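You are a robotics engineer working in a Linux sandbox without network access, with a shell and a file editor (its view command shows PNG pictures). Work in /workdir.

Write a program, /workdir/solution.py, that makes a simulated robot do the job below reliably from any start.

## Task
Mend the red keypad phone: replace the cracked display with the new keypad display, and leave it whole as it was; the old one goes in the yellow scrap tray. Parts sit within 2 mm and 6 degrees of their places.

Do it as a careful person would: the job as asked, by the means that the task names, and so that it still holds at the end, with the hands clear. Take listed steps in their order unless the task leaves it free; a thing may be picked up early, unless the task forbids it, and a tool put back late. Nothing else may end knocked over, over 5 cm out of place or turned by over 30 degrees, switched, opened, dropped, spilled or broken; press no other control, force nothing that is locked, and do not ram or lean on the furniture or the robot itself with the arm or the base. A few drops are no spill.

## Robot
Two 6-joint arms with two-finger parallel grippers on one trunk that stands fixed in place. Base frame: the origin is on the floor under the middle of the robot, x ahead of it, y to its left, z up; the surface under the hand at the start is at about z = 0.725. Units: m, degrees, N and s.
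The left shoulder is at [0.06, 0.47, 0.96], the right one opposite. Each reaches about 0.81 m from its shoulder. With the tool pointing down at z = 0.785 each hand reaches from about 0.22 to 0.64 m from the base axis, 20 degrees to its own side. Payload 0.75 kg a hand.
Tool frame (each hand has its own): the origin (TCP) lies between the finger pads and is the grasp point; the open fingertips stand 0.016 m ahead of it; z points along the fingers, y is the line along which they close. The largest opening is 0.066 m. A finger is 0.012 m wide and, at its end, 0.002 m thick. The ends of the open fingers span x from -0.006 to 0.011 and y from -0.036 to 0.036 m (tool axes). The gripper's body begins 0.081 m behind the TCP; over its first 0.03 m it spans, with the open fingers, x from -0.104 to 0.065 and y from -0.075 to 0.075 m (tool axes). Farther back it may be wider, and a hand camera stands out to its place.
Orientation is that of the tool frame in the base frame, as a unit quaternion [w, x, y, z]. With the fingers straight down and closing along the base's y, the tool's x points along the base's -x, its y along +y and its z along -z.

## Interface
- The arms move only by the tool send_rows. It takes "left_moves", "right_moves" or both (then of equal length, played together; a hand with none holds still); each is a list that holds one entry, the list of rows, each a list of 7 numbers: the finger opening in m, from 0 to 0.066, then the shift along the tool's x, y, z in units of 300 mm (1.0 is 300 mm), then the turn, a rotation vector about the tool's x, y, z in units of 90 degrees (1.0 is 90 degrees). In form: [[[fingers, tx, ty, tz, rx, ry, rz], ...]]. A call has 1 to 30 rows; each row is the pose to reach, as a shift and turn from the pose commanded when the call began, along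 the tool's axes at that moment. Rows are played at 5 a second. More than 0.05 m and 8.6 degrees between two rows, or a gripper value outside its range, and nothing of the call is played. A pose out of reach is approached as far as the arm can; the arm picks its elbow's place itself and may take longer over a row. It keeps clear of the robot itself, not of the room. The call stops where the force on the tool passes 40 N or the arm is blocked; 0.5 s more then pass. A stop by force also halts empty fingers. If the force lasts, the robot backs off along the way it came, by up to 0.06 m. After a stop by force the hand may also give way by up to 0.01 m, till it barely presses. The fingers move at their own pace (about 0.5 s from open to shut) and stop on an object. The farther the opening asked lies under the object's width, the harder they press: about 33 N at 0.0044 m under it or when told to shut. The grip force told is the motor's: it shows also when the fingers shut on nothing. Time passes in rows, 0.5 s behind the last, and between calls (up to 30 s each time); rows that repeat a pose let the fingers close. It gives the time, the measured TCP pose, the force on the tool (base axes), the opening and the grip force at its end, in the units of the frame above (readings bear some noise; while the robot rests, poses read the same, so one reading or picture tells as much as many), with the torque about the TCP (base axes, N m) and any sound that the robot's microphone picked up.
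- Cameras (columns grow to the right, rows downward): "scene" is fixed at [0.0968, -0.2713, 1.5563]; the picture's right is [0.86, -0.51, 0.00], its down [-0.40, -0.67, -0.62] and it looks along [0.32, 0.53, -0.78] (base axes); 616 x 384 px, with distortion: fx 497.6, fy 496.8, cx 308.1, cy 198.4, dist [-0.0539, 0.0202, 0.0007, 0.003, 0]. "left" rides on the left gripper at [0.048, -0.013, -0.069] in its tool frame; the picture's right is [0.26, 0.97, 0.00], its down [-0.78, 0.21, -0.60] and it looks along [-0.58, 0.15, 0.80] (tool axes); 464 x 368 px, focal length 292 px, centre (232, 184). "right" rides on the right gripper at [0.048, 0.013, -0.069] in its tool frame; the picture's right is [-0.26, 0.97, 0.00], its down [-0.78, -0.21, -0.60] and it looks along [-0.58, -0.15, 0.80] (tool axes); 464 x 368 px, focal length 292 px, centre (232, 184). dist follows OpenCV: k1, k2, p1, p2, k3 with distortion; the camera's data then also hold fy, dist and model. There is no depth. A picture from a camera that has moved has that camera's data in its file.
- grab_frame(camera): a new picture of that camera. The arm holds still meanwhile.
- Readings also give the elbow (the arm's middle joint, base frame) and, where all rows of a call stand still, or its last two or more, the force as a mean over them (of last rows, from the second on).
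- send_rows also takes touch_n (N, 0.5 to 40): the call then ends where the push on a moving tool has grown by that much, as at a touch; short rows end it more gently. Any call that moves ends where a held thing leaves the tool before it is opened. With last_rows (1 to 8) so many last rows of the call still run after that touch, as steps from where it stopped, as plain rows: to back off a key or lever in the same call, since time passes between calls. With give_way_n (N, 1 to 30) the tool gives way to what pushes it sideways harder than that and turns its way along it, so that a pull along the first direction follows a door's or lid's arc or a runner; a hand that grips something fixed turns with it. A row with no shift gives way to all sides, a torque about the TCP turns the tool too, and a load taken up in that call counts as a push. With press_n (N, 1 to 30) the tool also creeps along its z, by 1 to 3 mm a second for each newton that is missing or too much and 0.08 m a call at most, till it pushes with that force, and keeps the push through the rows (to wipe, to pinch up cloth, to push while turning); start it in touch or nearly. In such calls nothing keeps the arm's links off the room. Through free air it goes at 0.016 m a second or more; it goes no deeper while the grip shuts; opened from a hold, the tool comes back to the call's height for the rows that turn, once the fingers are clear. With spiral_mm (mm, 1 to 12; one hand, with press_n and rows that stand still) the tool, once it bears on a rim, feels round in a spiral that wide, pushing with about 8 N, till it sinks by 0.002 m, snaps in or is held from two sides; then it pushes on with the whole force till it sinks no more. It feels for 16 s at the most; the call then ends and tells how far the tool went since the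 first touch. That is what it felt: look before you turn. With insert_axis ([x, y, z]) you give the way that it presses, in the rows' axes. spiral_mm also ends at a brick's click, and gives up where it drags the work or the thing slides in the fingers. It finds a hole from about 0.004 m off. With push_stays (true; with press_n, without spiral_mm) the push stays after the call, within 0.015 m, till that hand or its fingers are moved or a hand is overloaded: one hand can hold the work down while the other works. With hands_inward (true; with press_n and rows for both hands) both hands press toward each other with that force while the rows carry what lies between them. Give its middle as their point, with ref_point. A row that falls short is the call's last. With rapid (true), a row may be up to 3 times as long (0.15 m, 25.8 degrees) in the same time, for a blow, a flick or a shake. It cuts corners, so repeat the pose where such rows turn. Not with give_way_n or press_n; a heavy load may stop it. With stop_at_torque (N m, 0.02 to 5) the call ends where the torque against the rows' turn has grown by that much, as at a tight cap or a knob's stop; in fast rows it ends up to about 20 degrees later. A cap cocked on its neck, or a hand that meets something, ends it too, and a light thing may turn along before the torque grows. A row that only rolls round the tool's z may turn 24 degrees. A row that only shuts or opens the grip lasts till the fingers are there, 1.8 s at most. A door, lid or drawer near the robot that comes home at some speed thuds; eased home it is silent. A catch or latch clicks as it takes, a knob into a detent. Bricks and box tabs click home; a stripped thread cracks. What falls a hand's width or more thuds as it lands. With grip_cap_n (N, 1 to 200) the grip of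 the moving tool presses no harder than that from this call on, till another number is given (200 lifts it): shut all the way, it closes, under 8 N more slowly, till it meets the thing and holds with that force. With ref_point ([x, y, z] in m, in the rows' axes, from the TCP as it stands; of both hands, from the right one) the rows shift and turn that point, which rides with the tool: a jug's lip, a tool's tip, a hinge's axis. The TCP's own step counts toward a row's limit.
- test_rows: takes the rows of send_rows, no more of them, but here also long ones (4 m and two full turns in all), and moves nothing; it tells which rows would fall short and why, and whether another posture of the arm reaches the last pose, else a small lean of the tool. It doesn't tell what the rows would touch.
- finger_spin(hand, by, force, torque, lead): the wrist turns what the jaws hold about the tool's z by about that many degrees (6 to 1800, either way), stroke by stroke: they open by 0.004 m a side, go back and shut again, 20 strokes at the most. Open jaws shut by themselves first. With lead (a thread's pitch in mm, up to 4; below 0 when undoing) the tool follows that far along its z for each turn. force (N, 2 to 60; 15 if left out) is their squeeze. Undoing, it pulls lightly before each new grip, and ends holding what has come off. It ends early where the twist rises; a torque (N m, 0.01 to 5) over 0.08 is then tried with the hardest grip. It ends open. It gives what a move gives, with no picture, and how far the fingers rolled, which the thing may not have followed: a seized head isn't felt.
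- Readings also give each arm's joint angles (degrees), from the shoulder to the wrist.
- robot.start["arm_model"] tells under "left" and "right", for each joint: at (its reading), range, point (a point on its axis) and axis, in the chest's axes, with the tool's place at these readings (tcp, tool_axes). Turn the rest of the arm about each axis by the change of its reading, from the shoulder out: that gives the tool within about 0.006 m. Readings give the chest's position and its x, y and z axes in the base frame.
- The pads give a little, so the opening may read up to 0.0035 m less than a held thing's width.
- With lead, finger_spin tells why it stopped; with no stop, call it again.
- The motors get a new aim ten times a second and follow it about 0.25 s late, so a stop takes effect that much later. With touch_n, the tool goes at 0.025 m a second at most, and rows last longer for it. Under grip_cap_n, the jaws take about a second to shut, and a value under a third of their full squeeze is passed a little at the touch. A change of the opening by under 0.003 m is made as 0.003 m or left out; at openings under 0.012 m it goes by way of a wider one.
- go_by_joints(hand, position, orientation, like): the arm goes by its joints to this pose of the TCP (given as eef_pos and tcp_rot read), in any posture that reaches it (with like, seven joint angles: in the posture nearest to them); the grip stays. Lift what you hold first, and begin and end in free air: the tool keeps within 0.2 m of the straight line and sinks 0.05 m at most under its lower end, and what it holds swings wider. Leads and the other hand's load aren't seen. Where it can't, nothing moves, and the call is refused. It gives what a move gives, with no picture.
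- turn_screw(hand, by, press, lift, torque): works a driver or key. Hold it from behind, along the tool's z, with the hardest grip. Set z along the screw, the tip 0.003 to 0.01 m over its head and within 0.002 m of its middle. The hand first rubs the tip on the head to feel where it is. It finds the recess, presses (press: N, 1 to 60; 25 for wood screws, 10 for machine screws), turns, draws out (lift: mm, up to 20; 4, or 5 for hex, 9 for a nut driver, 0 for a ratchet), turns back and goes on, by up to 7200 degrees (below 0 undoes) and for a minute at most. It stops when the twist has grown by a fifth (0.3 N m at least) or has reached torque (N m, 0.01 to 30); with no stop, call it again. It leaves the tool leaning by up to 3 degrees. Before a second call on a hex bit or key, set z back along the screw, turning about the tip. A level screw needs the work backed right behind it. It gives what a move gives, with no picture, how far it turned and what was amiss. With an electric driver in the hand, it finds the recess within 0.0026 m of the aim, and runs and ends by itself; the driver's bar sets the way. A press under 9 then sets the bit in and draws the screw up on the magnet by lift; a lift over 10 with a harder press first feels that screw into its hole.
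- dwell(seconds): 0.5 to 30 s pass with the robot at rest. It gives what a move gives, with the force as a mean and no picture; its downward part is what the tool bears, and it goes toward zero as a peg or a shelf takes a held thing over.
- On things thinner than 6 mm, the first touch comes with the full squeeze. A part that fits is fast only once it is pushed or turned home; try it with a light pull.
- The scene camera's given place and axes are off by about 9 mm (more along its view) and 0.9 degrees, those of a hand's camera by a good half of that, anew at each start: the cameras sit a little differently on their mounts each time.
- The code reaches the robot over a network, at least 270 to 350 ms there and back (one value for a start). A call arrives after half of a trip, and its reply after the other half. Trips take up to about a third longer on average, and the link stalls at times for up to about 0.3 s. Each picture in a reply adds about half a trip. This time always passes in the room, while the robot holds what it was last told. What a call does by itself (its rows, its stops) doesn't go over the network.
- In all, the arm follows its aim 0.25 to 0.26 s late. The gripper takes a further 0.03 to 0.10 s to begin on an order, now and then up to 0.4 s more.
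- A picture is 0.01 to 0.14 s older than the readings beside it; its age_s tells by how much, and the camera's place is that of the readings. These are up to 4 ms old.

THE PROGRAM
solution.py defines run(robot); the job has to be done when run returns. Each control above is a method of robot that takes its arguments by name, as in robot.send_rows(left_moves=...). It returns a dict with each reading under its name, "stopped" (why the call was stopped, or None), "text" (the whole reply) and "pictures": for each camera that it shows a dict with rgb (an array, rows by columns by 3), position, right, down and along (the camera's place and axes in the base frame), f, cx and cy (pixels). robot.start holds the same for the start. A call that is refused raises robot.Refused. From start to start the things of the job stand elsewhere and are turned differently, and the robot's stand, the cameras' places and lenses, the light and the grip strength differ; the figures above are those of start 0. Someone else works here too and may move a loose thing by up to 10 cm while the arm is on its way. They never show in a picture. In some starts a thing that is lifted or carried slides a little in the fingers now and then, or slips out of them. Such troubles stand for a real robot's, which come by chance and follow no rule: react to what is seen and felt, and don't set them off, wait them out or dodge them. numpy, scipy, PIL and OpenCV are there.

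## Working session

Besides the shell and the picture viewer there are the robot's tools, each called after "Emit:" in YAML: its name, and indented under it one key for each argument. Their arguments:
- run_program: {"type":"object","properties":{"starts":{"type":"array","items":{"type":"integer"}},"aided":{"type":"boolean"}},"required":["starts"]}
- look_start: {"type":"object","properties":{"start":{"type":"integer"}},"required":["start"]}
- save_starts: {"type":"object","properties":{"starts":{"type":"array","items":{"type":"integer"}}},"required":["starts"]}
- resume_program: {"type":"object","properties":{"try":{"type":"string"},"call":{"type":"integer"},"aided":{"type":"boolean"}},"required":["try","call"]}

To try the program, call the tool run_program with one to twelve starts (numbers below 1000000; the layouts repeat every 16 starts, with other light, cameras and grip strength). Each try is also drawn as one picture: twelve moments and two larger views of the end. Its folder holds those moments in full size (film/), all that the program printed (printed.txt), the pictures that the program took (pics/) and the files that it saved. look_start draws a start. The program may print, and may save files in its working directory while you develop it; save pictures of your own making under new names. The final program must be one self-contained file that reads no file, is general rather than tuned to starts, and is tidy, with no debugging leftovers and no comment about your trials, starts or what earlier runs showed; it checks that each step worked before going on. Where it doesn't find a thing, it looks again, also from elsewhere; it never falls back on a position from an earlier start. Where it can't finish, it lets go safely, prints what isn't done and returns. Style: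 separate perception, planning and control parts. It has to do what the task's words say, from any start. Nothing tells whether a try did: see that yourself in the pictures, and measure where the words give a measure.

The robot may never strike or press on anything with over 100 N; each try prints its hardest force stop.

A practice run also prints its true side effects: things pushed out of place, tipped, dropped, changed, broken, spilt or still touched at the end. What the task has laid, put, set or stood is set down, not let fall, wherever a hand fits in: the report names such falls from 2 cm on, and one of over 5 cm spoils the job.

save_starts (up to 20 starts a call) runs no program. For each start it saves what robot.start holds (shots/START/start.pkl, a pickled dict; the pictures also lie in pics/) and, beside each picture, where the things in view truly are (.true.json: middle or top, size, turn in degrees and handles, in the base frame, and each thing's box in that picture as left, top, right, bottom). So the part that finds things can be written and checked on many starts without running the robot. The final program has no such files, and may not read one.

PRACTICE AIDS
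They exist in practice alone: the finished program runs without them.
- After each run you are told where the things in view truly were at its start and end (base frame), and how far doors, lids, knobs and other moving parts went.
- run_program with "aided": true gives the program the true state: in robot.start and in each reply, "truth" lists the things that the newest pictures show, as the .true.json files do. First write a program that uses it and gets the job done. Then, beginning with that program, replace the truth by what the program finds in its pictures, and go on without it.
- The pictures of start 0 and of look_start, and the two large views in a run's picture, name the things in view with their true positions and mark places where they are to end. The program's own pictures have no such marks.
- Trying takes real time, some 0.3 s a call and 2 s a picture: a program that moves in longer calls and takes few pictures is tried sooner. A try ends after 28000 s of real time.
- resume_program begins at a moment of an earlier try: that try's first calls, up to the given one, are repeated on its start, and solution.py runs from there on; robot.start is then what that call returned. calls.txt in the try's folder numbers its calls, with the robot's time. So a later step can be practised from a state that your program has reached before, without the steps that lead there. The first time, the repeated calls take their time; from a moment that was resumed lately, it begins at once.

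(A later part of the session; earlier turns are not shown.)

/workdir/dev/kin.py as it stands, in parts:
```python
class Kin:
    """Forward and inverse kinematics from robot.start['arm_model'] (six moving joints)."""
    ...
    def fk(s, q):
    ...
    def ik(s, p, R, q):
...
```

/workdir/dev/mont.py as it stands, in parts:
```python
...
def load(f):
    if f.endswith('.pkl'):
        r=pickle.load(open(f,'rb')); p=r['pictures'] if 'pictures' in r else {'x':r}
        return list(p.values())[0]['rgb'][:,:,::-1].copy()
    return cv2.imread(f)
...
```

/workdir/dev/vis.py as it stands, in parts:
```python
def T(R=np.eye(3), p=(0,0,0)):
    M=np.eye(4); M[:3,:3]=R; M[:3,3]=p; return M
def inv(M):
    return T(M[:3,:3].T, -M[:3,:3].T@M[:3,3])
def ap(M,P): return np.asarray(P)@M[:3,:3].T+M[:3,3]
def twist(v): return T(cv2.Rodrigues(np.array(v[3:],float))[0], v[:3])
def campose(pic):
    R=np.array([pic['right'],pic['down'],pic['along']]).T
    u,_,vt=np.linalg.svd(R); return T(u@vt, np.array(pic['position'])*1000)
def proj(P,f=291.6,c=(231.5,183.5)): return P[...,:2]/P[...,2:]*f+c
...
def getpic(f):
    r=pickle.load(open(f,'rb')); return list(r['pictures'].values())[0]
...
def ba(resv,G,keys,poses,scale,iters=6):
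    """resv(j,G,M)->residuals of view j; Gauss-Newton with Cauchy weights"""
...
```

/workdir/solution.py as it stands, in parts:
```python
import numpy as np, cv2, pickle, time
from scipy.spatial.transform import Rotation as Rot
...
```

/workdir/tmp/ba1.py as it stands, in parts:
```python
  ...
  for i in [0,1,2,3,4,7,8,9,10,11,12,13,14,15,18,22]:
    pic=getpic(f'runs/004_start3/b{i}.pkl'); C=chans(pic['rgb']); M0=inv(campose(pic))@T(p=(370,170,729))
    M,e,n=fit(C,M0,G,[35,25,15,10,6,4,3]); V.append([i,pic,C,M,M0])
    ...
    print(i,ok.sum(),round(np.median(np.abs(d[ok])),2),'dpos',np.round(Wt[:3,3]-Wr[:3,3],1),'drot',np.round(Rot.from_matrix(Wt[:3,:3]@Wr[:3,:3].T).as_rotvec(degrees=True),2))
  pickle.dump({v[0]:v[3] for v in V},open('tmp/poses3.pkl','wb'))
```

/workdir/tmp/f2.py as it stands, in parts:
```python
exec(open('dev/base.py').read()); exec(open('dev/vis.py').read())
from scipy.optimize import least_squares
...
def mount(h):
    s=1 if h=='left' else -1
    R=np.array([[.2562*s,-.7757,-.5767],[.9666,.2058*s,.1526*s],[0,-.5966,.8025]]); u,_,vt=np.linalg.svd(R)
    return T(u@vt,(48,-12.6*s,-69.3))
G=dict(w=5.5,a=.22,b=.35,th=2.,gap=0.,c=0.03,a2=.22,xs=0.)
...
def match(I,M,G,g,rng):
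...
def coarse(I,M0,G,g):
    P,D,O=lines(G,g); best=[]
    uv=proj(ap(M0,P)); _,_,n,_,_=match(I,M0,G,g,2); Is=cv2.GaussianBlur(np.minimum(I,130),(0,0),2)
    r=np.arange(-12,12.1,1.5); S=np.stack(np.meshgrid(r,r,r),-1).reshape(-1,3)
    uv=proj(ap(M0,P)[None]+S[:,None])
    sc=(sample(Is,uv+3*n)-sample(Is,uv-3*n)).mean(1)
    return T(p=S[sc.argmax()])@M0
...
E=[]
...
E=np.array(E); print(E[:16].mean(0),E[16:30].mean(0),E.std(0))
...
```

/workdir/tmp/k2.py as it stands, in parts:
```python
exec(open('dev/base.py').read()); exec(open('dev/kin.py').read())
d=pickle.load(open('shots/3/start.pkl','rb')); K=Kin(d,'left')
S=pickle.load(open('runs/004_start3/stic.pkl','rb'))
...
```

```bash
cd /workdir
cat > tmp/k3.py <<'E'
exec(open('dev/base.py').read()); exec(open('dev/kin.py').read())
src=open('tmp/f2.py').read(); exec(src[:src.index('V=[]')])
G.update({'w': 4.858, 'a': 0.207, 'a2': 0.357, 'b': 0.427, 'th': 2.246, 'gap': -0.097, 'c': 0.1})
d=pickle.load(open('shots/3/start.pkl','rb')); K=Kin(d,'left')
Is=[cv2.GaussianBlur(getpic(f'runs/004_start3/b{i}.pkl')['rgb'].astype(np.float32).max(2),(0,0),.7) for i in (20,19,17)]
M=coarse(Is[0],inv(mount('left')),G,65.9)
for rng in (10,5,3,3):
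    ms=[match(I,M,G,65.9,rng) for I in Is]
    _,(M,),e,_=ba(lambda j,g,M:np.concatenate([((proj(ap(M,P[ok]))-q[ok])*n[ok]).sum(1) for ok,q,n,d,P in ms]+[Rot.from_matrix((mount('left')@M)[:3,:3]).as_rotvec(degrees=True)*.5]),G,[],[M],max(.4,rng/6))
M=M@T(p=(-3.4,0,0)); print(inv(M),e)
poses=pickle.load(open('tmp/poses3.pkl','rb')); D=[]
for i,MW in poses.items():
    Tr=campose(getpic(f'runs/004_start3/b{i}.pkl'))@inv(mount('left'))
    q0=np.radians([45,20,80,0,60,45 if i<9 else -135]); q=K.ik(Tr[:3,3]/1e3,Tr[:3,:3],q0)[0]
    Tt=T(p=(370,170,729))@inv(MW)@M
    qt=K.ik(Tt[:3,3]/1e3,Tt[:3,:3],q)[0]; D.append((q,Tt))
    print(i,np.round(np.degrees(q)),np.round(np.degrees(qt-q),2),np.round(Tt[:3,3]-Tr[:3,3],1))
def res(x):
    o=[]
    for q,Tt in D:
        p,R,_=K.fk(q+x[:6]); E=inv(twist(np.r_[x[6:9]*100,x[9:12]])@T(R,p*1e3)@twist(np.r_[x[12:15]*100,x[15:18]]))@Tt
        o.append(np.r_[E[:3,3],Rot.from_matrix(E[:3,:3]).as_rotvec(degrees=True)*2])
    return np.r_[np.concatenate(o),x[6:]*30,x[:6]*3]
r=least_squares(res,np.zeros(18)); print(np.degrees(r.x[:6]),r.x[6:9]*100,np.degrees(r.x[9:12]),r.x[12:15]*100,np.degrees(r.x[15:])); print(np.round(r.fun[:-18].reshape(-1,6)/[1,1,1,2,2,2],2))
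E
python3 tmp/k3.py
```

```text
[[  0.2682  -0.7698  -0.5792  43.8905]
 [  0.9633   0.2082   0.1694 -12.8757]
 [ -0.0098  -0.6034   0.7974 -66.1073]
 [  0.       0.       0.       1.    ]] 0.1245881206806869
0 [ 49.  16. 104.  -1.  61.  49.] [-0.64  0.73 -0.81 -0.16  2.63 -3.56] [ 0.2  7.3 -1.2]
1 [ 50.  21. 109.  -1.  50.  50.] [-0.85  0.81 -1.05 -0.1   2.96 -3.76] [ 1.4  7.8 -1.2]
2 [ 50.  24. 110.  -1.  46.  51.] [-0.93  0.75 -1.05  0.04  3.03 -3.92] [ 1.4  8.1 -1. ]
3 [41. 33. 93. 13. 70. 35.] [-0.84  1.23 -2.03 -0.11  3.81 -3.49] [1.7 5.6 1.9]
4 [36. 41. 77. 16. 87. 32.] [-0.66  1.44 -2.45 -0.04  3.96 -3.27] [1.6 5.  3.2]
7 [ 44.  29.  99.  -0.  52. 104.] [-0.87  1.1  -1.75  0.12  3.38 -3.86] [ 2.1  6.6 -0.9]
8 [ 44.  29.  99.  -1.  53. -15.] [-1.04  1.1  -1.65  0.35  3.41 -4.29] [ 2.   7.6 -1.1]
9 [  51.   13.  106.  -21.   51. -118.] [-1.08  1.17 -1.38  0.2   2.76 -4.27] [ 5.1  8.9 -2.8]
10 [  51.   19.  110.  -25.   40. -112.] [-1.08  1.02 -1.4   0.25  2.91 -4.37] [ 6.   9.7 -2.3]
11 [  51.   25.  111.  -29.   34. -106.] [-1.01  0.89 -1.28  0.18  2.9  -4.23] [ 6.2 10.2 -2.1]
12 [  49.   27.  108.  -28.   35. -110.] [-0.94  0.94 -1.38  0.2   2.93 -4.18] [ 5.7  9.7 -2.2]
13 [  41.   33.   92.   -1.   55. -139.] [-0.71  1.2  -2.02 -0.17  3.55 -3.6 ] [ 2.1  6.4 -0.7]
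14 [  38.   37.   85.   -1.   58. -141.] [-0.63  1.2  -2.07 -0.17  3.5  -3.55] [ 1.6  6.2 -0.7]
15 [ 58.  21. 120. -52.  34. -79.] [-1.33  0.79 -1.01  0.07  2.43 -4.33] [10.6 10.8 -0.4]
18 [  54.   16.  112.  -25.   43. -109.] [-1.16  1.02 -1.28  0.2   2.74 -4.34] [ 6.4  9.6 -2.2]
22 [  51.   22.  112.  -28.   37. -109.] [-1.08  0.98 -1.38  0.31  2.87 -4.4 ] [ 6.2  9.7 -2.1]
[-1.6456  0.1022  0.3     0.2113  2.5725 -3.1622] [ 0.6251  0.2408 -1.4171] [-0.0469 -0.2475 -1.5436] [ 0.757  -0.0376 -0.5943] [0.078  0.0556 0.0317]
[[ 1.35 -0.29  0.02 -0.03 -0.31 -0.  ]
 [ 0.42 -0.05 -0.08 -0.09 -0.14  0.02]
 [ 0.44  0.09 -0.2  -0.01 -0.04  0.01]
 [-0.74  0.1  -0.35 -0.06  0.14 -0.05]
 [-0.21  0.17  0.16 -0.06  0.1  -0.02]
 [-0.52 -0.44 -0.15 -0.08  0.05 -0.05]
 [-0.45  0.36  0.2   0.25 -0.06  0.09]
 [ 0.28 -0.05  0.26  0.   -0.06  0.01]
 [ 0.32 -0.1  -0.02  0.03 -0.01  0.03]
 [-0.34 -0.11  0.02  0.03  0.06  0.01]
 [-0.3   0.07  0.09  0.    0.08 -0.  ]
 [-0.11  0.19 -0.32  0.05  0.08 -0.  ]
 [-0.4   0.   -0.32  0.02  0.16  0.  ]
 [ 0.   -0.22  0.39 -0.01 -0.   -0.05]
 [ 0.28  0.14  0.12 -0.02 -0.03 -0.01]
 [ 0.05  0.14  0.12 -0.02 -0.02  0.01]]
```

```bash
cd /workdir
mkdir -p src; cat > src/a_geom.py <<'E'
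import cv2
import numpy as np


# ---------------------------------------------------------------- geometry

def pose(rotation=None, position=(0.0, 0.0, 0.0)):
    m = np.eye(4)
    if rotation is not None:
        m[:3, :3] = rotation
    m[:3, 3] = position
    return m


def shift(x=0.0, y=0.0, z=0.0):
    return pose(None, (x, y, z))


def rotation_of(vector):
    return cv2.Rodrigues(np.array(vector, float))[0]


def vector_of(rotation):
    return Rotation.from_matrix(rotation).as_rotvec()


def turn(x=0.0, y=0.0, z=0.0):
    """A pure turn, given as a rotation vector in degrees."""
    return pose(rotation_of(np.radians([x, y, z])))


def inverse(m):
    return pose(m[:3, :3].T, -m[:3, :3].T @ m[:3, 3])


def to_pose(six):
    """Shift (mm) and rotation vector (degrees) as a pose."""
    return pose(rotation_of(np.radians(six[3:])), six[:3])


def to_six(m):
    return np.r_[m[:3, 3], np.degrees(vector_of(m[:3, :3]))]


def apply(m, points):
    return np.asarray(points, float) @ m[:3, :3].T + m[:3, 3]


def square_up(matrix):
    u, _, vt = np.linalg.svd(matrix)
    return u @ vt


def unit(v):
    return v / np.linalg.norm(v, axis=-1, keepdims=True)


def heading(m):
    return np.degrees(np.arctan2(m[1, 0], m[0, 0]))


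def slant(m):
    return np.degrees(np.arccos(np.clip(m[2, 2], -1, 1)))


def least_squares(residuals, x, rounds=6):
    x = np.array(x, float)
    for _ in range(rounds):
        r = residuals(x)
        jac = np.array([(residuals(x + 1e-4 * e) - r) / 1e-4 for e in np.eye(len(x))]).T
        step = np.linalg.lstsq(jac, -r, rcond=None)[0]
        x += step
        if np.abs(step).max() < 1e-3:
            break
    return x


TIP = shift(3.4, 0.0, 16.0)


class Kinematics:
    """Pose of the point between the fingertips for six joint angles (degrees), and back."""

    def __init__(self, start, hand):
        model = start["arm_model"][hand]
        self.moving = [i for i, axis in enumerate(model["axis"]) if np.linalg.norm(axis) > 0.5]
        chest = np.array(start["chest position"])
        self.rest = np.array(model["at"])[self.moving]
        self.range = np.array(model["range"])[self.moving]
        self.points = (np.array(model["point"])[self.moving] + chest) * 1000
        self.axes = unit(np.array(model["axis"])[self.moving])
        self.tip = pose(square_up(np.array(model["tool_axes"]).T), (model["tcp"] + chest) * 1000) @ TIP
        self.shoulder = self.points[1]
        self.wrist = apply(inverse(self.tip), self.points[4])
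        self.span = np.linalg.norm(self.points[2] - self.shoulder) + np.linalg.norm(self.points[4] - self.points[2])

    def solve_chain(self, joints):
        m, axes, points = np.eye(4), [], []
        for axis, point, angle in zip(self.axes, self.points, np.radians(joints - self.rest)):
            axes.append(m[:3, :3] @ axis)
            points.append(apply(m, point))
            r = rotation_of(axis * angle)
            m = m @ pose(r, point - r @ point)
        m = m @ self.tip
        axes = np.array(axes)
        return m, np.vstack([np.radians(np.cross(axes, m[:3, 3] - np.array(points))).T, axes.T])

    def forward(self, joints):
        return self.solve_chain(joints)[0]

    def joints_for(self, target, near):
        joints = np.array(near, float)
        for _ in range(60):
            m, jac = self.solve_chain(joints)
            miss = np.r_[target[:3, 3] - m[:3, 3], np.degrees(vector_of(target[:3, :3] @ m[:3, :3].T))]
            if np.abs(miss).max() < 1e-4:
                break
            step = np.linalg.solve(jac.T @ jac + 1e-4 * np.eye(6), jac.T @ miss)
            joints += step * min(1.0, 12.0 / np.abs(step).max())
        return joints

    def spare_reach(self, target):
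        return self.span - np.linalg.norm(apply(target, self.wrist) - self.shoulder)
E
sed -i 's/^import numpy as np$/import numpy as np\nfrom scipy.spatial.transform import Rotation/' src/a_geom.py
cat > src/c_arm.py <<'E'


# ---------------------------------------------------------------- control

class Arm:
    """Moves one arm in the frame of its own readings, making up for the friction of its joints.

    A joint follows its command only once that is a certain way (the slack) off a middle
    value (the sag); both are learnt from the readings as the arm moves.
    """

    def __init__(self, robot, hand):
        self.robot, self.hand = robot, hand
        self.kin = Kinematics(robot.start, hand)
        self.slack = np.array([0.38, 0.65, 0.5, 0.15, 0.15, 0.35])
        self.sag = np.zeros(6)
        self.grip = 66.0
        self.take_reading(robot.start)
        self.command = self.tip.copy()

    def take_reading(self, reply):
        self.reply = reply
        w, x, y, z = reply[self.hand + "_tcp_rot"]
        tool = pose(Rotation.from_quat([x, y, z, w]).as_matrix(), np.array(reply[self.hand + "_eef_pos"]) * 1000)
        self.tip = tool @ TIP
        told = np.array(reply[self.hand + "_joint angles"])[self.kin.moving]
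        self.joints = self.kin.joints_for(self.tip, told)
        self.opening = reply[self.hand + "_opening"] * 1000
        self.force = np.array(reply[self.hand + "_ft_force"])

    def play(self, tips, **options):
        """Plays one row for each commanded pose of the fingertips."""
        back = TIP @ inverse(self.command)
        rows = []
        for tip in tips:
            six = to_six(back @ tip @ inverse(TIP))
            rows.append([self.grip / 1000, *(six[:3] / 300).tolist(), *(six[3:] / 90).tolist()])
        self.take_reading(self.robot.send_rows(**{self.hand + "_moves": [rows]}, **options))
        self.command = tips[-1]
        return self.reply

    def jump(self, tip, like=None):
        """Goes through free air by the joints; the commanded pose is known exactly afterwards."""
        tool = tip @ inverse(TIP)
        x, y, z, w = Rotation.from_matrix(tool[:3, :3]).as_quat().tolist()
        options = {}
        if like is not None:
            options["like"] = np.insert(like, 2, 0.0).tolist()
        self.take_reading(self.robot.go_by_joints(
            hand=self.hand, position=(tool[:3, 3] / 1000).tolist(), orientation=[w, x, y, z], **options))
        self.command = tip

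    def step(self, goal, pace=20.0, learn=True):
        """One call toward the joint angles `goal`, ending with every joint in the middle of its slack."""
        before = self.joints
        move = goal - before
        sense = np.sign(move) * (np.abs(move) > 0.03)
        start, end = self.kin.forward(before), self.kin.forward(goal)
        way = to_six(inverse(start) @ end)
        count = int(np.clip(np.ceil(max(np.linalg.norm(way[:3]) / pace, np.linalg.norm(way[3:]) / 5)), 1, 26))
        tips, last = [], before
        for k in range(1, count + 1):
            joints = self.kin.joints_for(start @ to_pose(way * k / count), last)
            if count > 1:
                sense = np.clip((joints - last) / 0.05, -1, 1)
            tips.append(self.kin.forward(joints - self.sag + sense * self.slack))
            last = joints
        self.play(tips + tips[-1:] + [self.kin.forward(goal - self.sag)])
        if learn:
            self.learn(goal, before, sense)

    def learn(self, goal, before, sense):
        miss = np.clip(self.joints - goal, -0.6, 0.6) * (np.abs(sense) > 0.99)
        self.sag += 0.45 * miss
        self.slack = np.clip(self.slack - 0.2 * miss * sense, 0.05, 1.3)
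E
cat > dev/dbg.py <<'E'

import pickle, time, os
np.set_printoptions(precision=2, suppress=True, linewidth=170)
_LOG = open('log.txt','a')
def log(*a):
    print(*a, file=_LOG, flush=True)
def truth(r, name):
    for t in r.get('truth',[]):
        if t['name']==name: return t
def extra(r):
    return [l for l in r['text'].split('\n') if not l.startswith(('left_','right_','left joints','right joints','chest','time_s'))]
def hand_pose(x,y,z,lean=20,yaw=0):
    return shift(x,y,z)@turn(z=yaw)@turn(y=-lean)@turn(x=180)
E
cat > dev/e4.py <<'E'
def run(robot):
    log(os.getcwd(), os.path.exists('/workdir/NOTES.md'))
    c = np.array(truth(robot.start,'phone vice')['centre'])*1000
    A = Arm(robot,'left')
    t = hand_pose(c[0],c[1],900)
    like = A.kin.joints_for(t, np.array([45,20,80,-20,50,-130.]))
    A.jump(t, like); log(A.reply['time_s'], extra(A.reply), like, A.joints-like)
    rng=np.random.default_rng(0)
    t = hand_pose(c[0],c[1],820)
    out=[]
    for k in range(14):
        if k: t = t@to_pose(rng.normal(size=6)*[3,3,3,.5,.5,.5]) if k<8 else shift(z=-3)@t
        g = A.kin.joints_for(t, A.joints)
        for i in range(3 if k<8 else 1):
            b=A.joints.copy(); s=A.sag.copy(); sl=A.slack.copy()
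            A.step(g); out.append((b,g,s,sl,A.joints.copy()))
            log(k,A.reply['time_s'],'want',g-b,'miss',A.joints-g, (A.tip-t)[:3,3], extra(A.reply))
    log(A.sag,A.slack)
    for i in range(5):
        A.play([A.command]*5); log('hold',(A.tip-t)[:3,3])
    pickle.dump(out,open('out.pkl','wb'))
E
cat src/a_geom.py src/c_arm.py dev/dbg.py dev/e4.py > solution.py
```

```text
(no output)
```

Emit:
run_program:
  starts: [3]
  aided: true

```text
start 3: the program ran to its end; ended at 55 s after 36 calls; force stops 0; side effects: none; picture: runs/006_start3/film.png
truly, at the start (base frame, m): new keypad display middle [0.367, 0.075, 0.738], turned -90.0 degrees; grey keypad middle [0.342, 0.17, 0.763], turned -90.0 degrees; keypad phone body middle [0.37, 0.17, 0.753], turned -90.0 degrees; steel display bezel middle [0.391, 0.17, 0.76], turned -90.0 degrees; red front cover middle [0.37, 0.17, 0.76], turned -90.0 degrees; cracked display middle [0.391, 0.17, 0.758], turned -90.0 degrees; scrap top [0.345, -0.014, 0.733], turned -102.0 degrees; yellow scrap tray middle [0.345, -0.014, 0.74], turned -102.0 degrees; phone vice middle [0.37, 0.17, 0.742], turned -90.0 degrees; green repair mat middle [0.37, 0.17, 0.73], turned -90.0 degrees; spare battery middle [0.55, 0.265, 0.727], turned -84.0 degrees; charger switch middle [0.525, -0.15, 0.747], turned to -12.0 degrees (shut -12.0, open 12.0); red screwdriver middle [0.57, 0.013, 0.732], turned -86.0 degrees; stand rest middle [0.653, 0.592, 0.764], turned to 0.0 degrees (shut -15.0, open 30.0); battery charger middle [0.57, -0.12, 0.737], turned -90.0 degrees; spare battery middle [0.562, 0.18, 0.727], turned -93.0 degrees
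truly, at the end (base frame, m): new keypad display middle [0.367, 0.075, 0.738], turned -90.0 degrees; grey keypad middle [0.342, 0.17, 0.763], turned -90.0 degrees; keypad phone body middle [0.37, 0.17, 0.753], turned -90.0 degrees; red front cover middle [0.37, 0.17, 0.76], turned -90.0 degrees; cracked display middle [0.391, 0.17, 0.758], turned -90.0 degrees; scrap top [0.345, -0.014, 0.733], turned -102.0 degrees; phone vice middle [0.37, 0.17, 0.742], turned -90.0 degrees; green repair mat middle [0.37, 0.17, 0.73], turned -90.0 degrees; yellow scrap tray middle [0.345, -0.014, 0.74], turned -102.0 degrees; spare battery middle [0.562, 0.18, 0.727], turned -93.0 degrees; spare battery middle [0.55, 0.265, 0.727], turned -84.0 degrees; spare battery middle [0.574, 0.095, 0.727], turned -88.0 degrees; red screwdriver middle [0.57, 0.013, 0.732], turned -86.0 degrees; yellow cleaning sponge middle [0.665, 0.215, 0.733]; charger switch middle [0.525, -0.15, 0.747], turned to -12.0 degrees (shut -12.0, open 12.0); battery charger middle [0.57, -0.12, 0.737], turned -90.0 degrees
truly, parts that move: charger switch turns from -12 (shut) to 12 (open) degrees: -12 at the start, -12 to -12 on the way, -12 at the end; stand rest turns from -15 (shut) to 30 (open) degrees: 0 at the start, 0 to 0 on the way, 0 at the end
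```

```bash
cd /workdir; cat runs/006*/log.txt
```

```text
/workdir/runs/006_start3 True
2.5 [] [  52.17   10.93  107.25  -20.38   51.02 -116.47] [-0.26  0.32  0.11  0.31  0.15  0.18]
0 4.5 want [  0.26   8.41   5.01  -5.86 -12.92   7.56] miss [-0.03  1.1   0.45  0.22 -0.25 -0.06] [ -3.68   3.83 -10.32] []
0 5.9 want [ 0.03 -1.1  -0.45 -0.22  0.25  0.06] miss [ 0.15  0.84  0.46 -0.3  -0.22  0.48] [-3.17  2.9  -8.05] []
0 7.3 want [-0.15 -0.84 -0.46  0.3   0.22 -0.48] miss [ 0.    0.45  0.04  0.27  0.27 -0.18] [-1.77  1.85 -3.85] []
1 8.8 want [-0.26 -0.13 -0.24  0.09 -0.32 -0.49] miss [ 0.02  0.16 -0.23  0.13  0.35 -0.2 ] [-0.05  0.07 -0.36] []
1 10.2 want [-0.02 -0.16  0.23 -0.13 -0.35  0.2 ] miss [ 0.06  0.05 -0.1   0.11 -0.02 -0.08] [-0.22 -0.92 -0.04] []
1 11.6 want [-0.06 -0.05  0.1  -0.11  0.02  0.08] miss [-0.09  0.06  0.08  0.23  0.17 -0.33] [-0.68  1.47 -1.08] []
2 13.0 want [-0.35 -0.12 -0.93  1.16  0.03 -1.43] miss [ 0.17  0.03  0.23 -0.27 -0.11  0.49] [-1.24  0.21 -1.08] []
2 14.4 want [-0.17 -0.03 -0.23  0.27  0.11 -0.49] miss [ 0.15  0.02 -0.   -0.2  -0.17  0.28] [-0.21 -1.26  0.14] []
2 15.8 want [-0.15 -0.02  0.    0.2   0.17 -0.28] miss [ 0.03 -0.    0.02 -0.24 -0.11  0.18] [ 0.39 -0.23  0.14] []
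3 17.2 want [ 0.59 -1.03  1.34  0.56 -0.24  0.39] miss [ 0.09  0.19  0.09 -0.21  0.26  0.33] [-1.03  1.51 -1.85] []
3 18.7 want [-0.09 -0.19 -0.09  0.21 -0.26 -0.33] miss [-0.   -0.13 -0.05  0.02  0.05  0.04] [ 0.32 -0.35  1.19] []
3 20.1 want [ 0.    0.13  0.05 -0.02 -0.05 -0.04] miss [-0.01  0.08  0.11  0.16 -0.17 -0.46] [-0.64  0.04 -1.15] []
4 21.5 want [ 0.28  0.6  -1.57  0.28  1.73 -0.02] miss [-0.28 -0.03  0.    0.26  0.11 -0.45] [ 0.86  1.61 -0.02] []
4 22.9 want [ 0.28  0.03 -0.   -0.26 -0.11  0.45] miss [ 0.05  0.1   0.01 -0.14 -0.14 -0.  ] [ 0.02 -0.45 -0.58] []
4 24.3 want [-0.05 -0.1  -0.01  0.14  0.14  0.  ] miss [-0.15 -0.18 -0.1   0.47  0.18 -0.4 ] [0.26 0.16 1.38] []
5 25.7 want [-0.3  -0.15 -0.16  0.5  -0.11 -1.03] miss [ 0.23 -0.04  0.1  -0.33 -0.02  0.13] [-0.86 -0.59  0.11] []
5 27.1 want [-0.23  0.04 -0.1   0.33  0.02 -0.13] miss [-0.26  0.1   0.04 -0.06  0.01 -0.1 ] [ 1.19  1.89 -0.92] []
5 28.6 want [ 0.26 -0.1  -0.04  0.06 -0.01  0.1 ] miss [-0.18  0.17 -0.28  0.09 -0.39 -0.44] [ 2.24 -1.7   0.22] []
6 30.0 want [ 0.61 -0.35  0.75 -0.62  0.47  1.15] miss [ 0.01  0.09 -0.13  0.44 -0.2  -0.28] [-0.3  -1.65 -0.3 ] []
6 31.4 want [-0.01 -0.09  0.13 -0.44  0.2   0.28] miss [ 0.02 -0.    0.13 -0.5   0.08  0.64] [ 0.29  1.33 -0.25] []
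6 32.8 want [-0.02  0.   -0.13  0.5  -0.08 -0.64] miss [-0.07 -0.01 -0.04  0.09 -0.22 -0.34] [ 0.66 -0.74  0.33] []
7 34.2 want [ 0.16  0.64 -0.5   0.31  1.09 -0.62] miss [ 0.06 -0.02  0.15  0.11  0.25 -0.09] [-1.47  1.29 -0.74] []
7 35.6 want [-0.06  0.02 -0.15 -0.11 -0.25  0.09] miss [ 0.05  0.01 -0.36  0.06  0.16 -0.  ] [ 0.92 -1.72  1.51] []
7 37.1 want [-0.05 -0.01  0.36 -0.06 -0.16  0.  ] miss [-0.03  0.01 -0.11 -0.03 -0.1   0.06] [ 0.82 -0.72  0.51] []
8 38.6 want [ 0.03  0.36  0.23 -0.19 -0.36  0.24] miss [ 0.    0.06  0.1  -0.12  0.27  0.02] [-0.64  1.72 -0.93] []
9 40.0 want [-0.    0.32  0.02 -0.11 -0.73  0.28] miss [ 0.    0.09  0.03 -0.2  -0.2   0.14] [ 0.42 -0.2  -0.59] []
10 41.4 want [-0.    0.29  0.09 -0.03 -0.25  0.16] miss [ 0.05 -0.1   0.22  0.09  0.01 -0.05] [-1.24  0.73 -0.33] []
11 42.8 want [-0.05  0.49 -0.11 -0.33 -0.46  0.36] miss [-0.1  -0.08  0.1   0.31  0.13 -0.17] [-0.57  1.15 -0.14] []
12 44.2 want [ 0.1   0.47  0.   -0.55 -0.58  0.48] miss [ 0.06  0.11 -0.11  0.14 -0.24 -0.06] [-0.01 -1.66 -0.31] []
13 45.6 want [-0.06  0.29  0.2  -0.39 -0.2   0.38] miss [ 0.02 -0.05  0.23 -0.43 -0.29  0.37] [ 0.15  0.4  -0.28] []
[-0.02  1.04  0.56  0.   -0.16  0.1 ] [0.41 0.77 0.31 0.1  0.05 0.21]
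hold [ 0.15  0.41 -0.18]
hold [ 0.15  0.31 -0.08]
hold [0.25 0.31 0.02]
hold [0.25 0.31 0.02]
hold [0.25 0.18 0.12]
```

```bash
cd /workdir; cat > dev/e5.py <<'E'
def run(robot):
    c = np.array(truth(robot.start,'phone vice')['centre'])*1000
    A = Arm(robot,'left')
    t = hand_pose(c[0],c[1],840)
    q = A.kin.joints_for(t, np.array([45,20,80,-20,50,-130.]))
    A.jump(t, q)
    out=[]
    def go(tag,d,n=1):
        A.play([A.kin.forward(q+d)]*n); out.append((tag,d*np.ones(6),A.joints-q,np.array(A.reply['left_joint angles'])[A.kin.moving]-q,A.force,A.reply['left_moment']))
    s=np.array([1,1,-1,1,1,1.])
    for i in range(6):
        go('A',1.2*s); go('A',-1.2*s)
    for i in range(4):
        go('C',1.2*s,6); go('C',-1.2*s,6)
    for v in np.arange(-1.2,1.21,0.06): go('B',v*s)
    for j in range(6):
        go('D',-1.2*s,2); go('D',-0.7*s,2); go('D',-0.7*s+np.eye(6)[j]*s*1.5,2)
    pickle.dump(out,open('out.pkl','wb'))
    for o in out: log(o[0],o[1],o[2],o[2]-o[1])
E
cat src/a_geom.py src/c_arm.py dev/dbg.py dev/e5.py > solution.py
```

```text
(no output)
```

Emit:
run_program:
  starts: [3]
  aided: true

```text
start 3: the program ran to its end; ended at 95 s after 80 calls; force stops 0; side effects: none; picture: runs/007_start3/film.png
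truly, at the start (base frame, m): new keypad display middle [0.367, 0.075, 0.738], turned -90.0 degrees; grey keypad middle [0.342, 0.17, 0.763], turned -90.0 degrees; keypad phone body middle [0.37, 0.17, 0.753], turned -90.0 degrees; steel display bezel middle [0.391, 0.17, 0.76], turned -90.0 degrees; red front cover middle [0.37, 0.17, 0.76], turned -90.0 degrees; cracked display middle [0.391, 0.17, 0.758], turned -90.0 degrees; scrap top [0.345, -0.014, 0.733], turned -102.0 degrees; yellow scrap tray middle [0.345, -0.014, 0.74], turned -102.0 degrees; phone vice middle [0.37, 0.17, 0.742], turned -90.0 degrees; green repair mat middle [0.37, 0.17, 0.73], turned -90.0 degrees; spare battery middle [0.55, 0.265, 0.727], turned -84.0 degrees; charger switch middle [0.525, -0.15, 0.747], turned to -12.0 degrees (shut -12.0, open 12.0); red screwdriver middle [0.57, 0.013, 0.732], turned -86.0 degrees; stand rest middle [0.653, 0.592, 0.764], turned to 0.0 degrees (shut -15.0, open 30.0); battery charger middle [0.57, -0.12, 0.737], turned -90.0 degrees; spare battery middle [0.562, 0.18, 0.727], turned -93.0 degrees
truly, at the end (base frame, m): new keypad display middle [0.367, 0.075, 0.738], turned -90.0 degrees; grey keypad middle [0.342, 0.17, 0.763], turned -90.0 degrees; keypad phone body middle [0.37, 0.17, 0.753], turned -90.0 degrees; steel display bezel middle [0.391, 0.17, 0.76], turned -90.0 degrees; red front cover middle [0.37, 0.17, 0.76], turned -90.0 degrees; cracked display middle [0.391, 0.17, 0.758], turned -90.0 degrees; scrap top [0.345, -0.014, 0.733], turned -102.0 degrees; phone vice middle [0.37, 0.17, 0.742], turned -90.0 degrees; green repair mat middle [0.37, 0.17, 0.73], turned -90.0 degrees; spare battery middle [0.562, 0.18, 0.727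], turned -93.0 degrees; spare battery middle [0.55, 0.265, 0.727], turned -84.0 degrees; yellow scrap tray middle [0.345, -0.014, 0.74], turned -102.0 degrees; spare battery middle [0.574, 0.095, 0.727], turned -88.0 degrees; red screwdriver middle [0.57, 0.013, 0.732], turned -86.0 degrees; yellow cleaning sponge middle [0.665, 0.215, 0.733]; battery charger middle [0.57, -0.12, 0.737], turned -90.0 degrees
truly, parts that move: charger switch turns from -12 (shut) to 12 (open) degrees: -12 at the start, -12 to -12 on the way, -12 at the end; stand rest turns from -15 (shut) to 30 (open) degrees: 0 at the start, 0 to 0 on the way, 0 at the end
```

```bash
cd /workdir; python3 - <<'E'
import pickle,glob,numpy as np
np.set_printoptions(precision=2,suppress=True,linewidth=170)
o=pickle.load(open(glob.glob('runs/007*/out.pkl')[0],'rb'))
for i,x in enumerate(o):
    if x[0]=='D': print(x[0],x[1],x[2])
    else: print(x[0],round(x[1][0],2),x[2],x[3]-x[2] if i<4 else '')
E
```

```text
A 1.2 [0.91 1.27 0.18 0.89 0.46 1.09] [ 0.02  0.04 -0.05  0.01  0.12 -0.12]
A -1.2 [-0.76  0.39  1.43 -1.32 -1.05 -0.55] [-0.01  0.02 -0.    0.03  0.04 -0.09]
A 1.2 [0.9  1.23 0.04 1.07 0.77 0.89] [-0.07 -0.02 -0.01  0.13  0.02 -0.12]
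A -1.2 [-0.76  0.38  1.01 -0.8  -0.53 -0.83] [-0.02 -0.07  0.02  0.01  0.02 -0.1 ]
A 1.2 [ 1.01  1.35 -0.27  1.48  1.06  0.64] 
A -1.2 [-0.97  0.38  1.   -0.65 -0.79 -0.99] 
A 1.2 [ 1.2   1.47 -0.33  0.91  1.31  1.32] 
A -1.2 [-0.74  0.47  1.14 -1.01 -0.88 -0.58] 
A 1.2 [ 1.27  1.6  -0.31  0.85  1.17  1.24] 
A -1.2 [-0.69  0.51  1.24 -0.87 -1.03 -0.46] 
A 1.2 [ 1.22  1.47 -0.35  1.3   1.31  0.94] 
A -1.2 [-0.71  0.44  1.27 -1.15 -1.14 -0.62] 
C 1.2 [ 0.95  1.71 -0.75  1.67  1.57  0.47] 
C -1.2 [-0.88  0.42  0.92 -0.46 -0.73 -1.29] 
C 1.2 [ 1.22  1.59 -0.47  1.17  1.54  1.11] 
C -1.2 [-0.6   0.26  1.23 -1.02 -0.66 -0.71] 
C 1.2 [ 0.76  1.24 -0.16  1.47  1.04  0.75] 
C -1.2 [-0.91  0.4   1.38 -1.12 -1.   -0.73] 
C 1.2 [ 0.83  1.56 -0.15  1.5   0.8   0.87] 
C -1.2 [-0.92  0.52  1.07 -1.25 -0.76 -0.72] 
B -1.2 [-0.93  0.51  1.08 -1.25 -0.77 -0.73] 
B -1.14 [-0.93  0.48  1.11 -1.25 -0.77 -0.73] 
B -1.08 [-0.93  0.47  1.11 -1.24 -0.76 -0.74] 
B -1.02 [-0.97  0.45  1.11 -1.22 -0.77 -0.91] 
B -0.96 [-0.93  0.43  1.14 -1.24 -0.75 -0.74] 
B -0.9 [-0.93  0.42  1.13 -1.23 -0.74 -0.75] 
B -0.84 [-0.92  0.43  1.11 -1.23 -0.73 -0.74] 
B -0.78 [-0.92  0.42  1.11 -1.22 -0.71 -0.76] 
B -0.72 [-0.93  0.4   1.13 -1.12 -0.89 -0.58] 
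B -0.66 [-0.92  0.39  1.15 -1.12 -0.9  -0.56] 
B -0.6 [-0.9   0.45  1.07 -0.39 -0.82 -0.51] 
B -0.54 [-0.91  0.41  1.14 -0.33 -0.95 -0.53] 
B -0.48 [-0.9   0.42  1.12 -0.33 -0.95 -0.53] 
B -0.42 [-0.88  0.41  1.11 -0.33 -0.92 -0.52] 
B -0.36 [-0.74  0.42  1.09 -0.24 -0.35 -0.53] 
B -0.3 [-0.66  0.4   1.09 -0.26 -0.29 -0.34] 
B -0.24 [-0.62  0.37  1.11 -0.2  -0.38 -0.32] 
B -0.18 [-0.53  0.42  1.   -0.18 -0.3  -0.27] 
B -0.12 [-0.55  0.38  1.03 -0.12 -0.4  -0.31] 
B -0.06 [-0.4   0.41  0.97 -0.13 -0.31 -0.07] 
B 0.0 [-0.37  0.4   0.88  0.35 -0.01  0.02] 
B 0.06 [-0.26  0.57  0.66  0.2   0.03  0.23] 
B 0.12 [-0.25  0.57  0.63  0.22  0.04  0.11] 
B 0.18 [-0.21  0.59  0.59  0.23  0.08  0.13] 
B 0.24 [0.06 0.58 0.58 0.06 0.08 0.16] 
B 0.3 [-0.01  0.72  0.34  0.8   0.28 -0.02] 
B 0.36 [-0.    0.73  0.32  0.82  0.28 -0.13] 
B 0.42 [ 0.02  0.78  0.29  0.8   0.27 -0.1 ] 
B 0.48 [ 0.09  0.8   0.3   0.78  0.26 -0.  ] 
B 0.54 [ 0.11  0.77  0.35  0.83  0.14 -0.  ] 
B 0.6 [0.21 0.76 0.32 0.83 0.21 0.09] 
B 0.66 [0.37 0.86 0.24 0.79 0.27 0.38] 
B 0.72 [0.47 1.04 0.25 0.72 0.38 0.66] 
B 0.78 [0.65 1.18 0.23 0.47 0.63 0.88] 
B 0.84 [ 0.69  1.29 -0.03  0.97  0.96  0.95] 
B 0.9 [ 0.64  1.3  -0.1   1.16  1.04  0.75] 
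B 0.96 [ 0.67  1.34 -0.21  1.03  1.1   0.97] 
B 1.02 [ 0.68  1.36 -0.27  1.04  1.13  0.95] 
B 1.08 [ 0.71  1.51 -0.4   1.19  1.15  0.77] 
B 1.14 [ 0.87  1.6  -0.39  1.14  1.1   0.87] 
B 1.2 [ 0.89  1.62 -0.43  1.14  1.12  0.88] 
D [-1.2 -1.2  1.2 -1.2 -1.2 -1.2] [-0.77  0.1   1.61 -1.29 -1.22 -0.68]
D [-0.7 -0.7  0.7 -0.7 -0.7 -0.7] [-0.78  0.12  1.53 -0.98 -1.   -0.38]
D [ 0.8 -0.7  0.7 -0.7 -0.7 -0.7] [ 0.73  0.18  1.49 -1.06 -0.85 -0.22]
D [-1.2 -1.2  1.2 -1.2 -1.2 -1.2] [-0.68  0.08  1.56 -1.28 -1.17 -0.85]
D [-0.7 -0.7  0.7 -0.7 -0.7 -0.7] [-0.67  0.14  1.5  -0.69 -1.15 -0.69]
D [-0.7  0.8  0.7 -0.7 -0.7 -0.7] [-0.67  0.87  1.58 -0.3  -0.96 -0.89]
D [-1.2 -1.2  1.2 -1.2 -1.2 -1.2] [-0.76  0.4   1.65 -0.99 -1.06 -0.98]
D [-0.7 -0.7  0.7 -0.7 -0.7 -0.7] [-0.79  0.38  1.57 -0.91 -1.01 -0.62]
D [-0.7 -0.7 -0.8 -0.7 -0.7 -0.7] [-0.75  0.39  0.21 -0.69 -0.65 -0.54]
D [-1.2 -1.2  1.2 -1.2 -1.2 -1.2] [-1.04  0.32  1.43 -0.67 -1.39 -1.14]
D [-0.7 -0.7  0.7 -0.7 -0.7 -0.7] [-1.07  0.39  1.34 -0.52 -0.68 -1.04]
D [-0.7 -0.7  0.7  0.8 -0.7 -0.7] [-1.03  0.34  1.33  0.99 -0.77 -1.04]
D [-1.2 -1.2  1.2 -1.2 -1.2 -1.2] [-1.    0.26  1.63 -0.86 -1.64 -0.78]
D [-0.7 -0.7  0.7 -0.7 -0.7 -0.7] [-1.1   0.23  1.58 -0.42 -0.97 -1.08]
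D [-0.7 -0.7  0.7 -0.7  0.8 -0.7] [-1.05  0.31  1.44 -0.33  0.88 -1.06]
D [-1.2 -1.2  1.2 -1.2 -1.2 -1.2] [-1.07  0.21  1.56 -1.21 -1.47 -0.98]
D [-0.7 -0.7  0.7 -0.7 -0.7 -0.7] [-1.15  0.26  1.46 -0.27 -1.36 -1.19]
D [-0.7 -0.7  0.7 -0.7 -0.7  0.8] [-1.04  0.27  1.43 -0.45 -0.7   0.57]
```

```bash
cd /workdir; cat > dev/e6.py <<'E'
def run(robot):
    c = np.array(truth(robot.start,'phone vice')['centre'])*1000
    A = Arm(robot,'left')
    t = hand_pose(c[0],c[1],840)
    q = A.kin.joints_for(t, np.array([45,20,80,-20,50,-130.]))
    A.jump(t, q)
    sag=np.array([0.05,0.95,0.45,0.1,0.1,0.1])
    out=[]
    for j in range(6):
        q=A.joints.copy()
        for v in list(np.arange(0,1.6,0.07))+[1.54]*4+list(np.arange(1.0,-0.3,-0.1)):
            d=np.eye(6)[j]*v
            A.play([A.kin.forward(q-sag+d)]); out.append((j,v,A.joints-q,np.array(A.reply['left_joint angles'])[A.kin.moving]-q,A.tip[:3,3]-A.kin.forward(q)[:3,3]))
    pickle.dump(out,open('out.pkl','wb'))
E
cat src/a_geom.py src/c_arm.py dev/dbg.py dev/e6.py > solution.py
```

```text
(no output)
```

Emit:
run_program:
  starts: [3]
  aided: true

```text
start 3: the program ran to its end; ended at 246 s after 241 calls; force stops 0; side effects: none; picture: runs/008_start3/film.png
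truly, at the start (base frame, m): new keypad display middle [0.367, 0.075, 0.738], turned -90.0 degrees; grey keypad middle [0.342, 0.17, 0.763], turned -90.0 degrees; keypad phone body middle [0.37, 0.17, 0.753], turned -90.0 degrees; steel display bezel middle [0.391, 0.17, 0.76], turned -90.0 degrees; red front cover middle [0.37, 0.17, 0.76], turned -90.0 degrees; cracked display middle [0.391, 0.17, 0.758], turned -90.0 degrees; scrap top [0.345, -0.014, 0.733], turned -102.0 degrees; yellow scrap tray middle [0.345, -0.014, 0.74], turned -102.0 degrees; phone vice middle [0.37, 0.17, 0.742], turned -90.0 degrees; green repair mat middle [0.37, 0.17, 0.73], turned -90.0 degrees; spare battery middle [0.55, 0.265, 0.727], turned -84.0 degrees; charger switch middle [0.525, -0.15, 0.747], turned to -12.0 degrees (shut -12.0, open 12.0); red screwdriver middle [0.57, 0.013, 0.732], turned -86.0 degrees; stand rest middle [0.653, 0.592, 0.764], turned to 0.0 degrees (shut -15.0, open 30.0); battery charger middle [0.57, -0.12, 0.737], turned -90.0 degrees; spare battery middle [0.562, 0.18, 0.727], turned -93.0 degrees
truly, at the end (base frame, m): new keypad display middle [0.367, 0.075, 0.738], turned -90.0 degrees; grey keypad middle [0.342, 0.17, 0.763], turned -90.0 degrees; keypad phone body middle [0.37, 0.17, 0.753], turned -90.0 degrees; red front cover middle [0.37, 0.17, 0.76], turned -90.0 degrees; cracked display middle [0.391, 0.17, 0.758], turned -90.0 degrees; scrap top [0.345, -0.014, 0.733], turned -102.0 degrees; phone vice middle [0.37, 0.17, 0.742], turned -90.0 degrees; green repair mat middle [0.37, 0.17, 0.73], turned -90.0 degrees; yellow scrap tray middle [0.345, -0.014, 0.74], turned -102.0 degrees; spare battery middle [0.562, 0.18, 0.727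], turned -93.0 degrees; spare battery middle [0.55, 0.265, 0.727], turned -84.0 degrees; spare battery middle [0.574, 0.095, 0.727], turned -88.0 degrees; red screwdriver middle [0.57, 0.013, 0.732], turned -86.0 degrees; yellow cleaning sponge middle [0.665, 0.215, 0.733]; charger switch middle [0.525, -0.15, 0.747], turned to -12.0 degrees (shut -12.0, open 12.0); battery charger middle [0.57, -0.12, 0.737], turned -90.0 degrees
truly, parts that move: charger switch turns from -12 (shut) to 12 (open) degrees: -12 at the start, -12 to -12 on the way, -12 at the end; stand rest turns from -15 (shut) to 30 (open) degrees: 0 at the start, 0 to 0 on the way, 0 at the end
```

```bash
cd /workdir; python3 - <<'E'
import pickle,glob,numpy as np
np.set_printoptions(precision=2,suppress=True,linewidth=250)
o=pickle.load(open(glob.glob('runs/008*/out.pkl')[0],'rb'))
print('cmd',np.array([round(x[1]*100) for x in o if x[0]==0]))
for j in range(6):
    a=np.array([x[2] for x in o if x[0]==j])
    print(j,'  ',np.round(a[:,j]*100).astype(int)); print('   others range',a.max(0)-a.min(0))
E
```

```text
cmd [  0   7  14  21  28  35  42  49  56  63  70  77  84  91  98 105 112 119 126 133 140 147 154 154 154 154 154 100  90  80  70  60  50  40  30  20  10   0 -10 -20]
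0    [ -1   1   0  -1   0  -1   2  11  17  28  33  43  54  55  68  77  83  87  89  91 106 118 137 138 139 140 141 139 139 137 112 102  87  85  74  66  59  49  39  23]
   others range [1.42 0.09 0.34 0.3  0.45 0.6 ]
1    [ -8  -5  -3   1  -2   2   0  22  21  29  28  29  50  52  57  53  52  81  87 101 103 107 120 121 123 125 125 129 128 128 125 126 122 124 122 122 116 115  98  73]
   others range [0.28 1.37 0.26 0.92 0.82 1.06]
2    [ -7 -11  -2  -5  -9  -3   7  27  31  38  44  31  32  52  62  81 102 106 122 126 128 129 132 135 139 138 142 143 134 106 101  88  85  78  67  64  66  38  34  -3]
   others range [0.25 0.12 1.54 0.65 0.8  0.67]
3    [-68 -69 -71 -72 -32 -32 -33 -33  30  30  30  31  30  49  32  31  29  28  25  24  72  72  71  65  70  70  69  70  12  32  37  32  33 -21 -57 -57 -56 -55 -55 -55]
   others range [0.4  0.12 0.31 1.44 0.58 0.88]
4    [  4   3   1   2   2   2  15  11   4   4  15   1  74  76  64  65  66  66  66  67  78  78  78  78  81  81  81  99  86  71  72  74  76  27  26  24  27 -23 -24 -23]
   others range [0.64 0.13 0.5  1.08 1.24 1.44]
5    [ 23  13 158 162 151 154 148 148 151 132 161 165 165 166 166 168 168 250 265 266 269 271 271 274 277 265 267 285 288 269 257 245 244 203 205 193 193 193 194 129]
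   others range [0.49 0.12 0.36 1.24 0.62 2.75]
```

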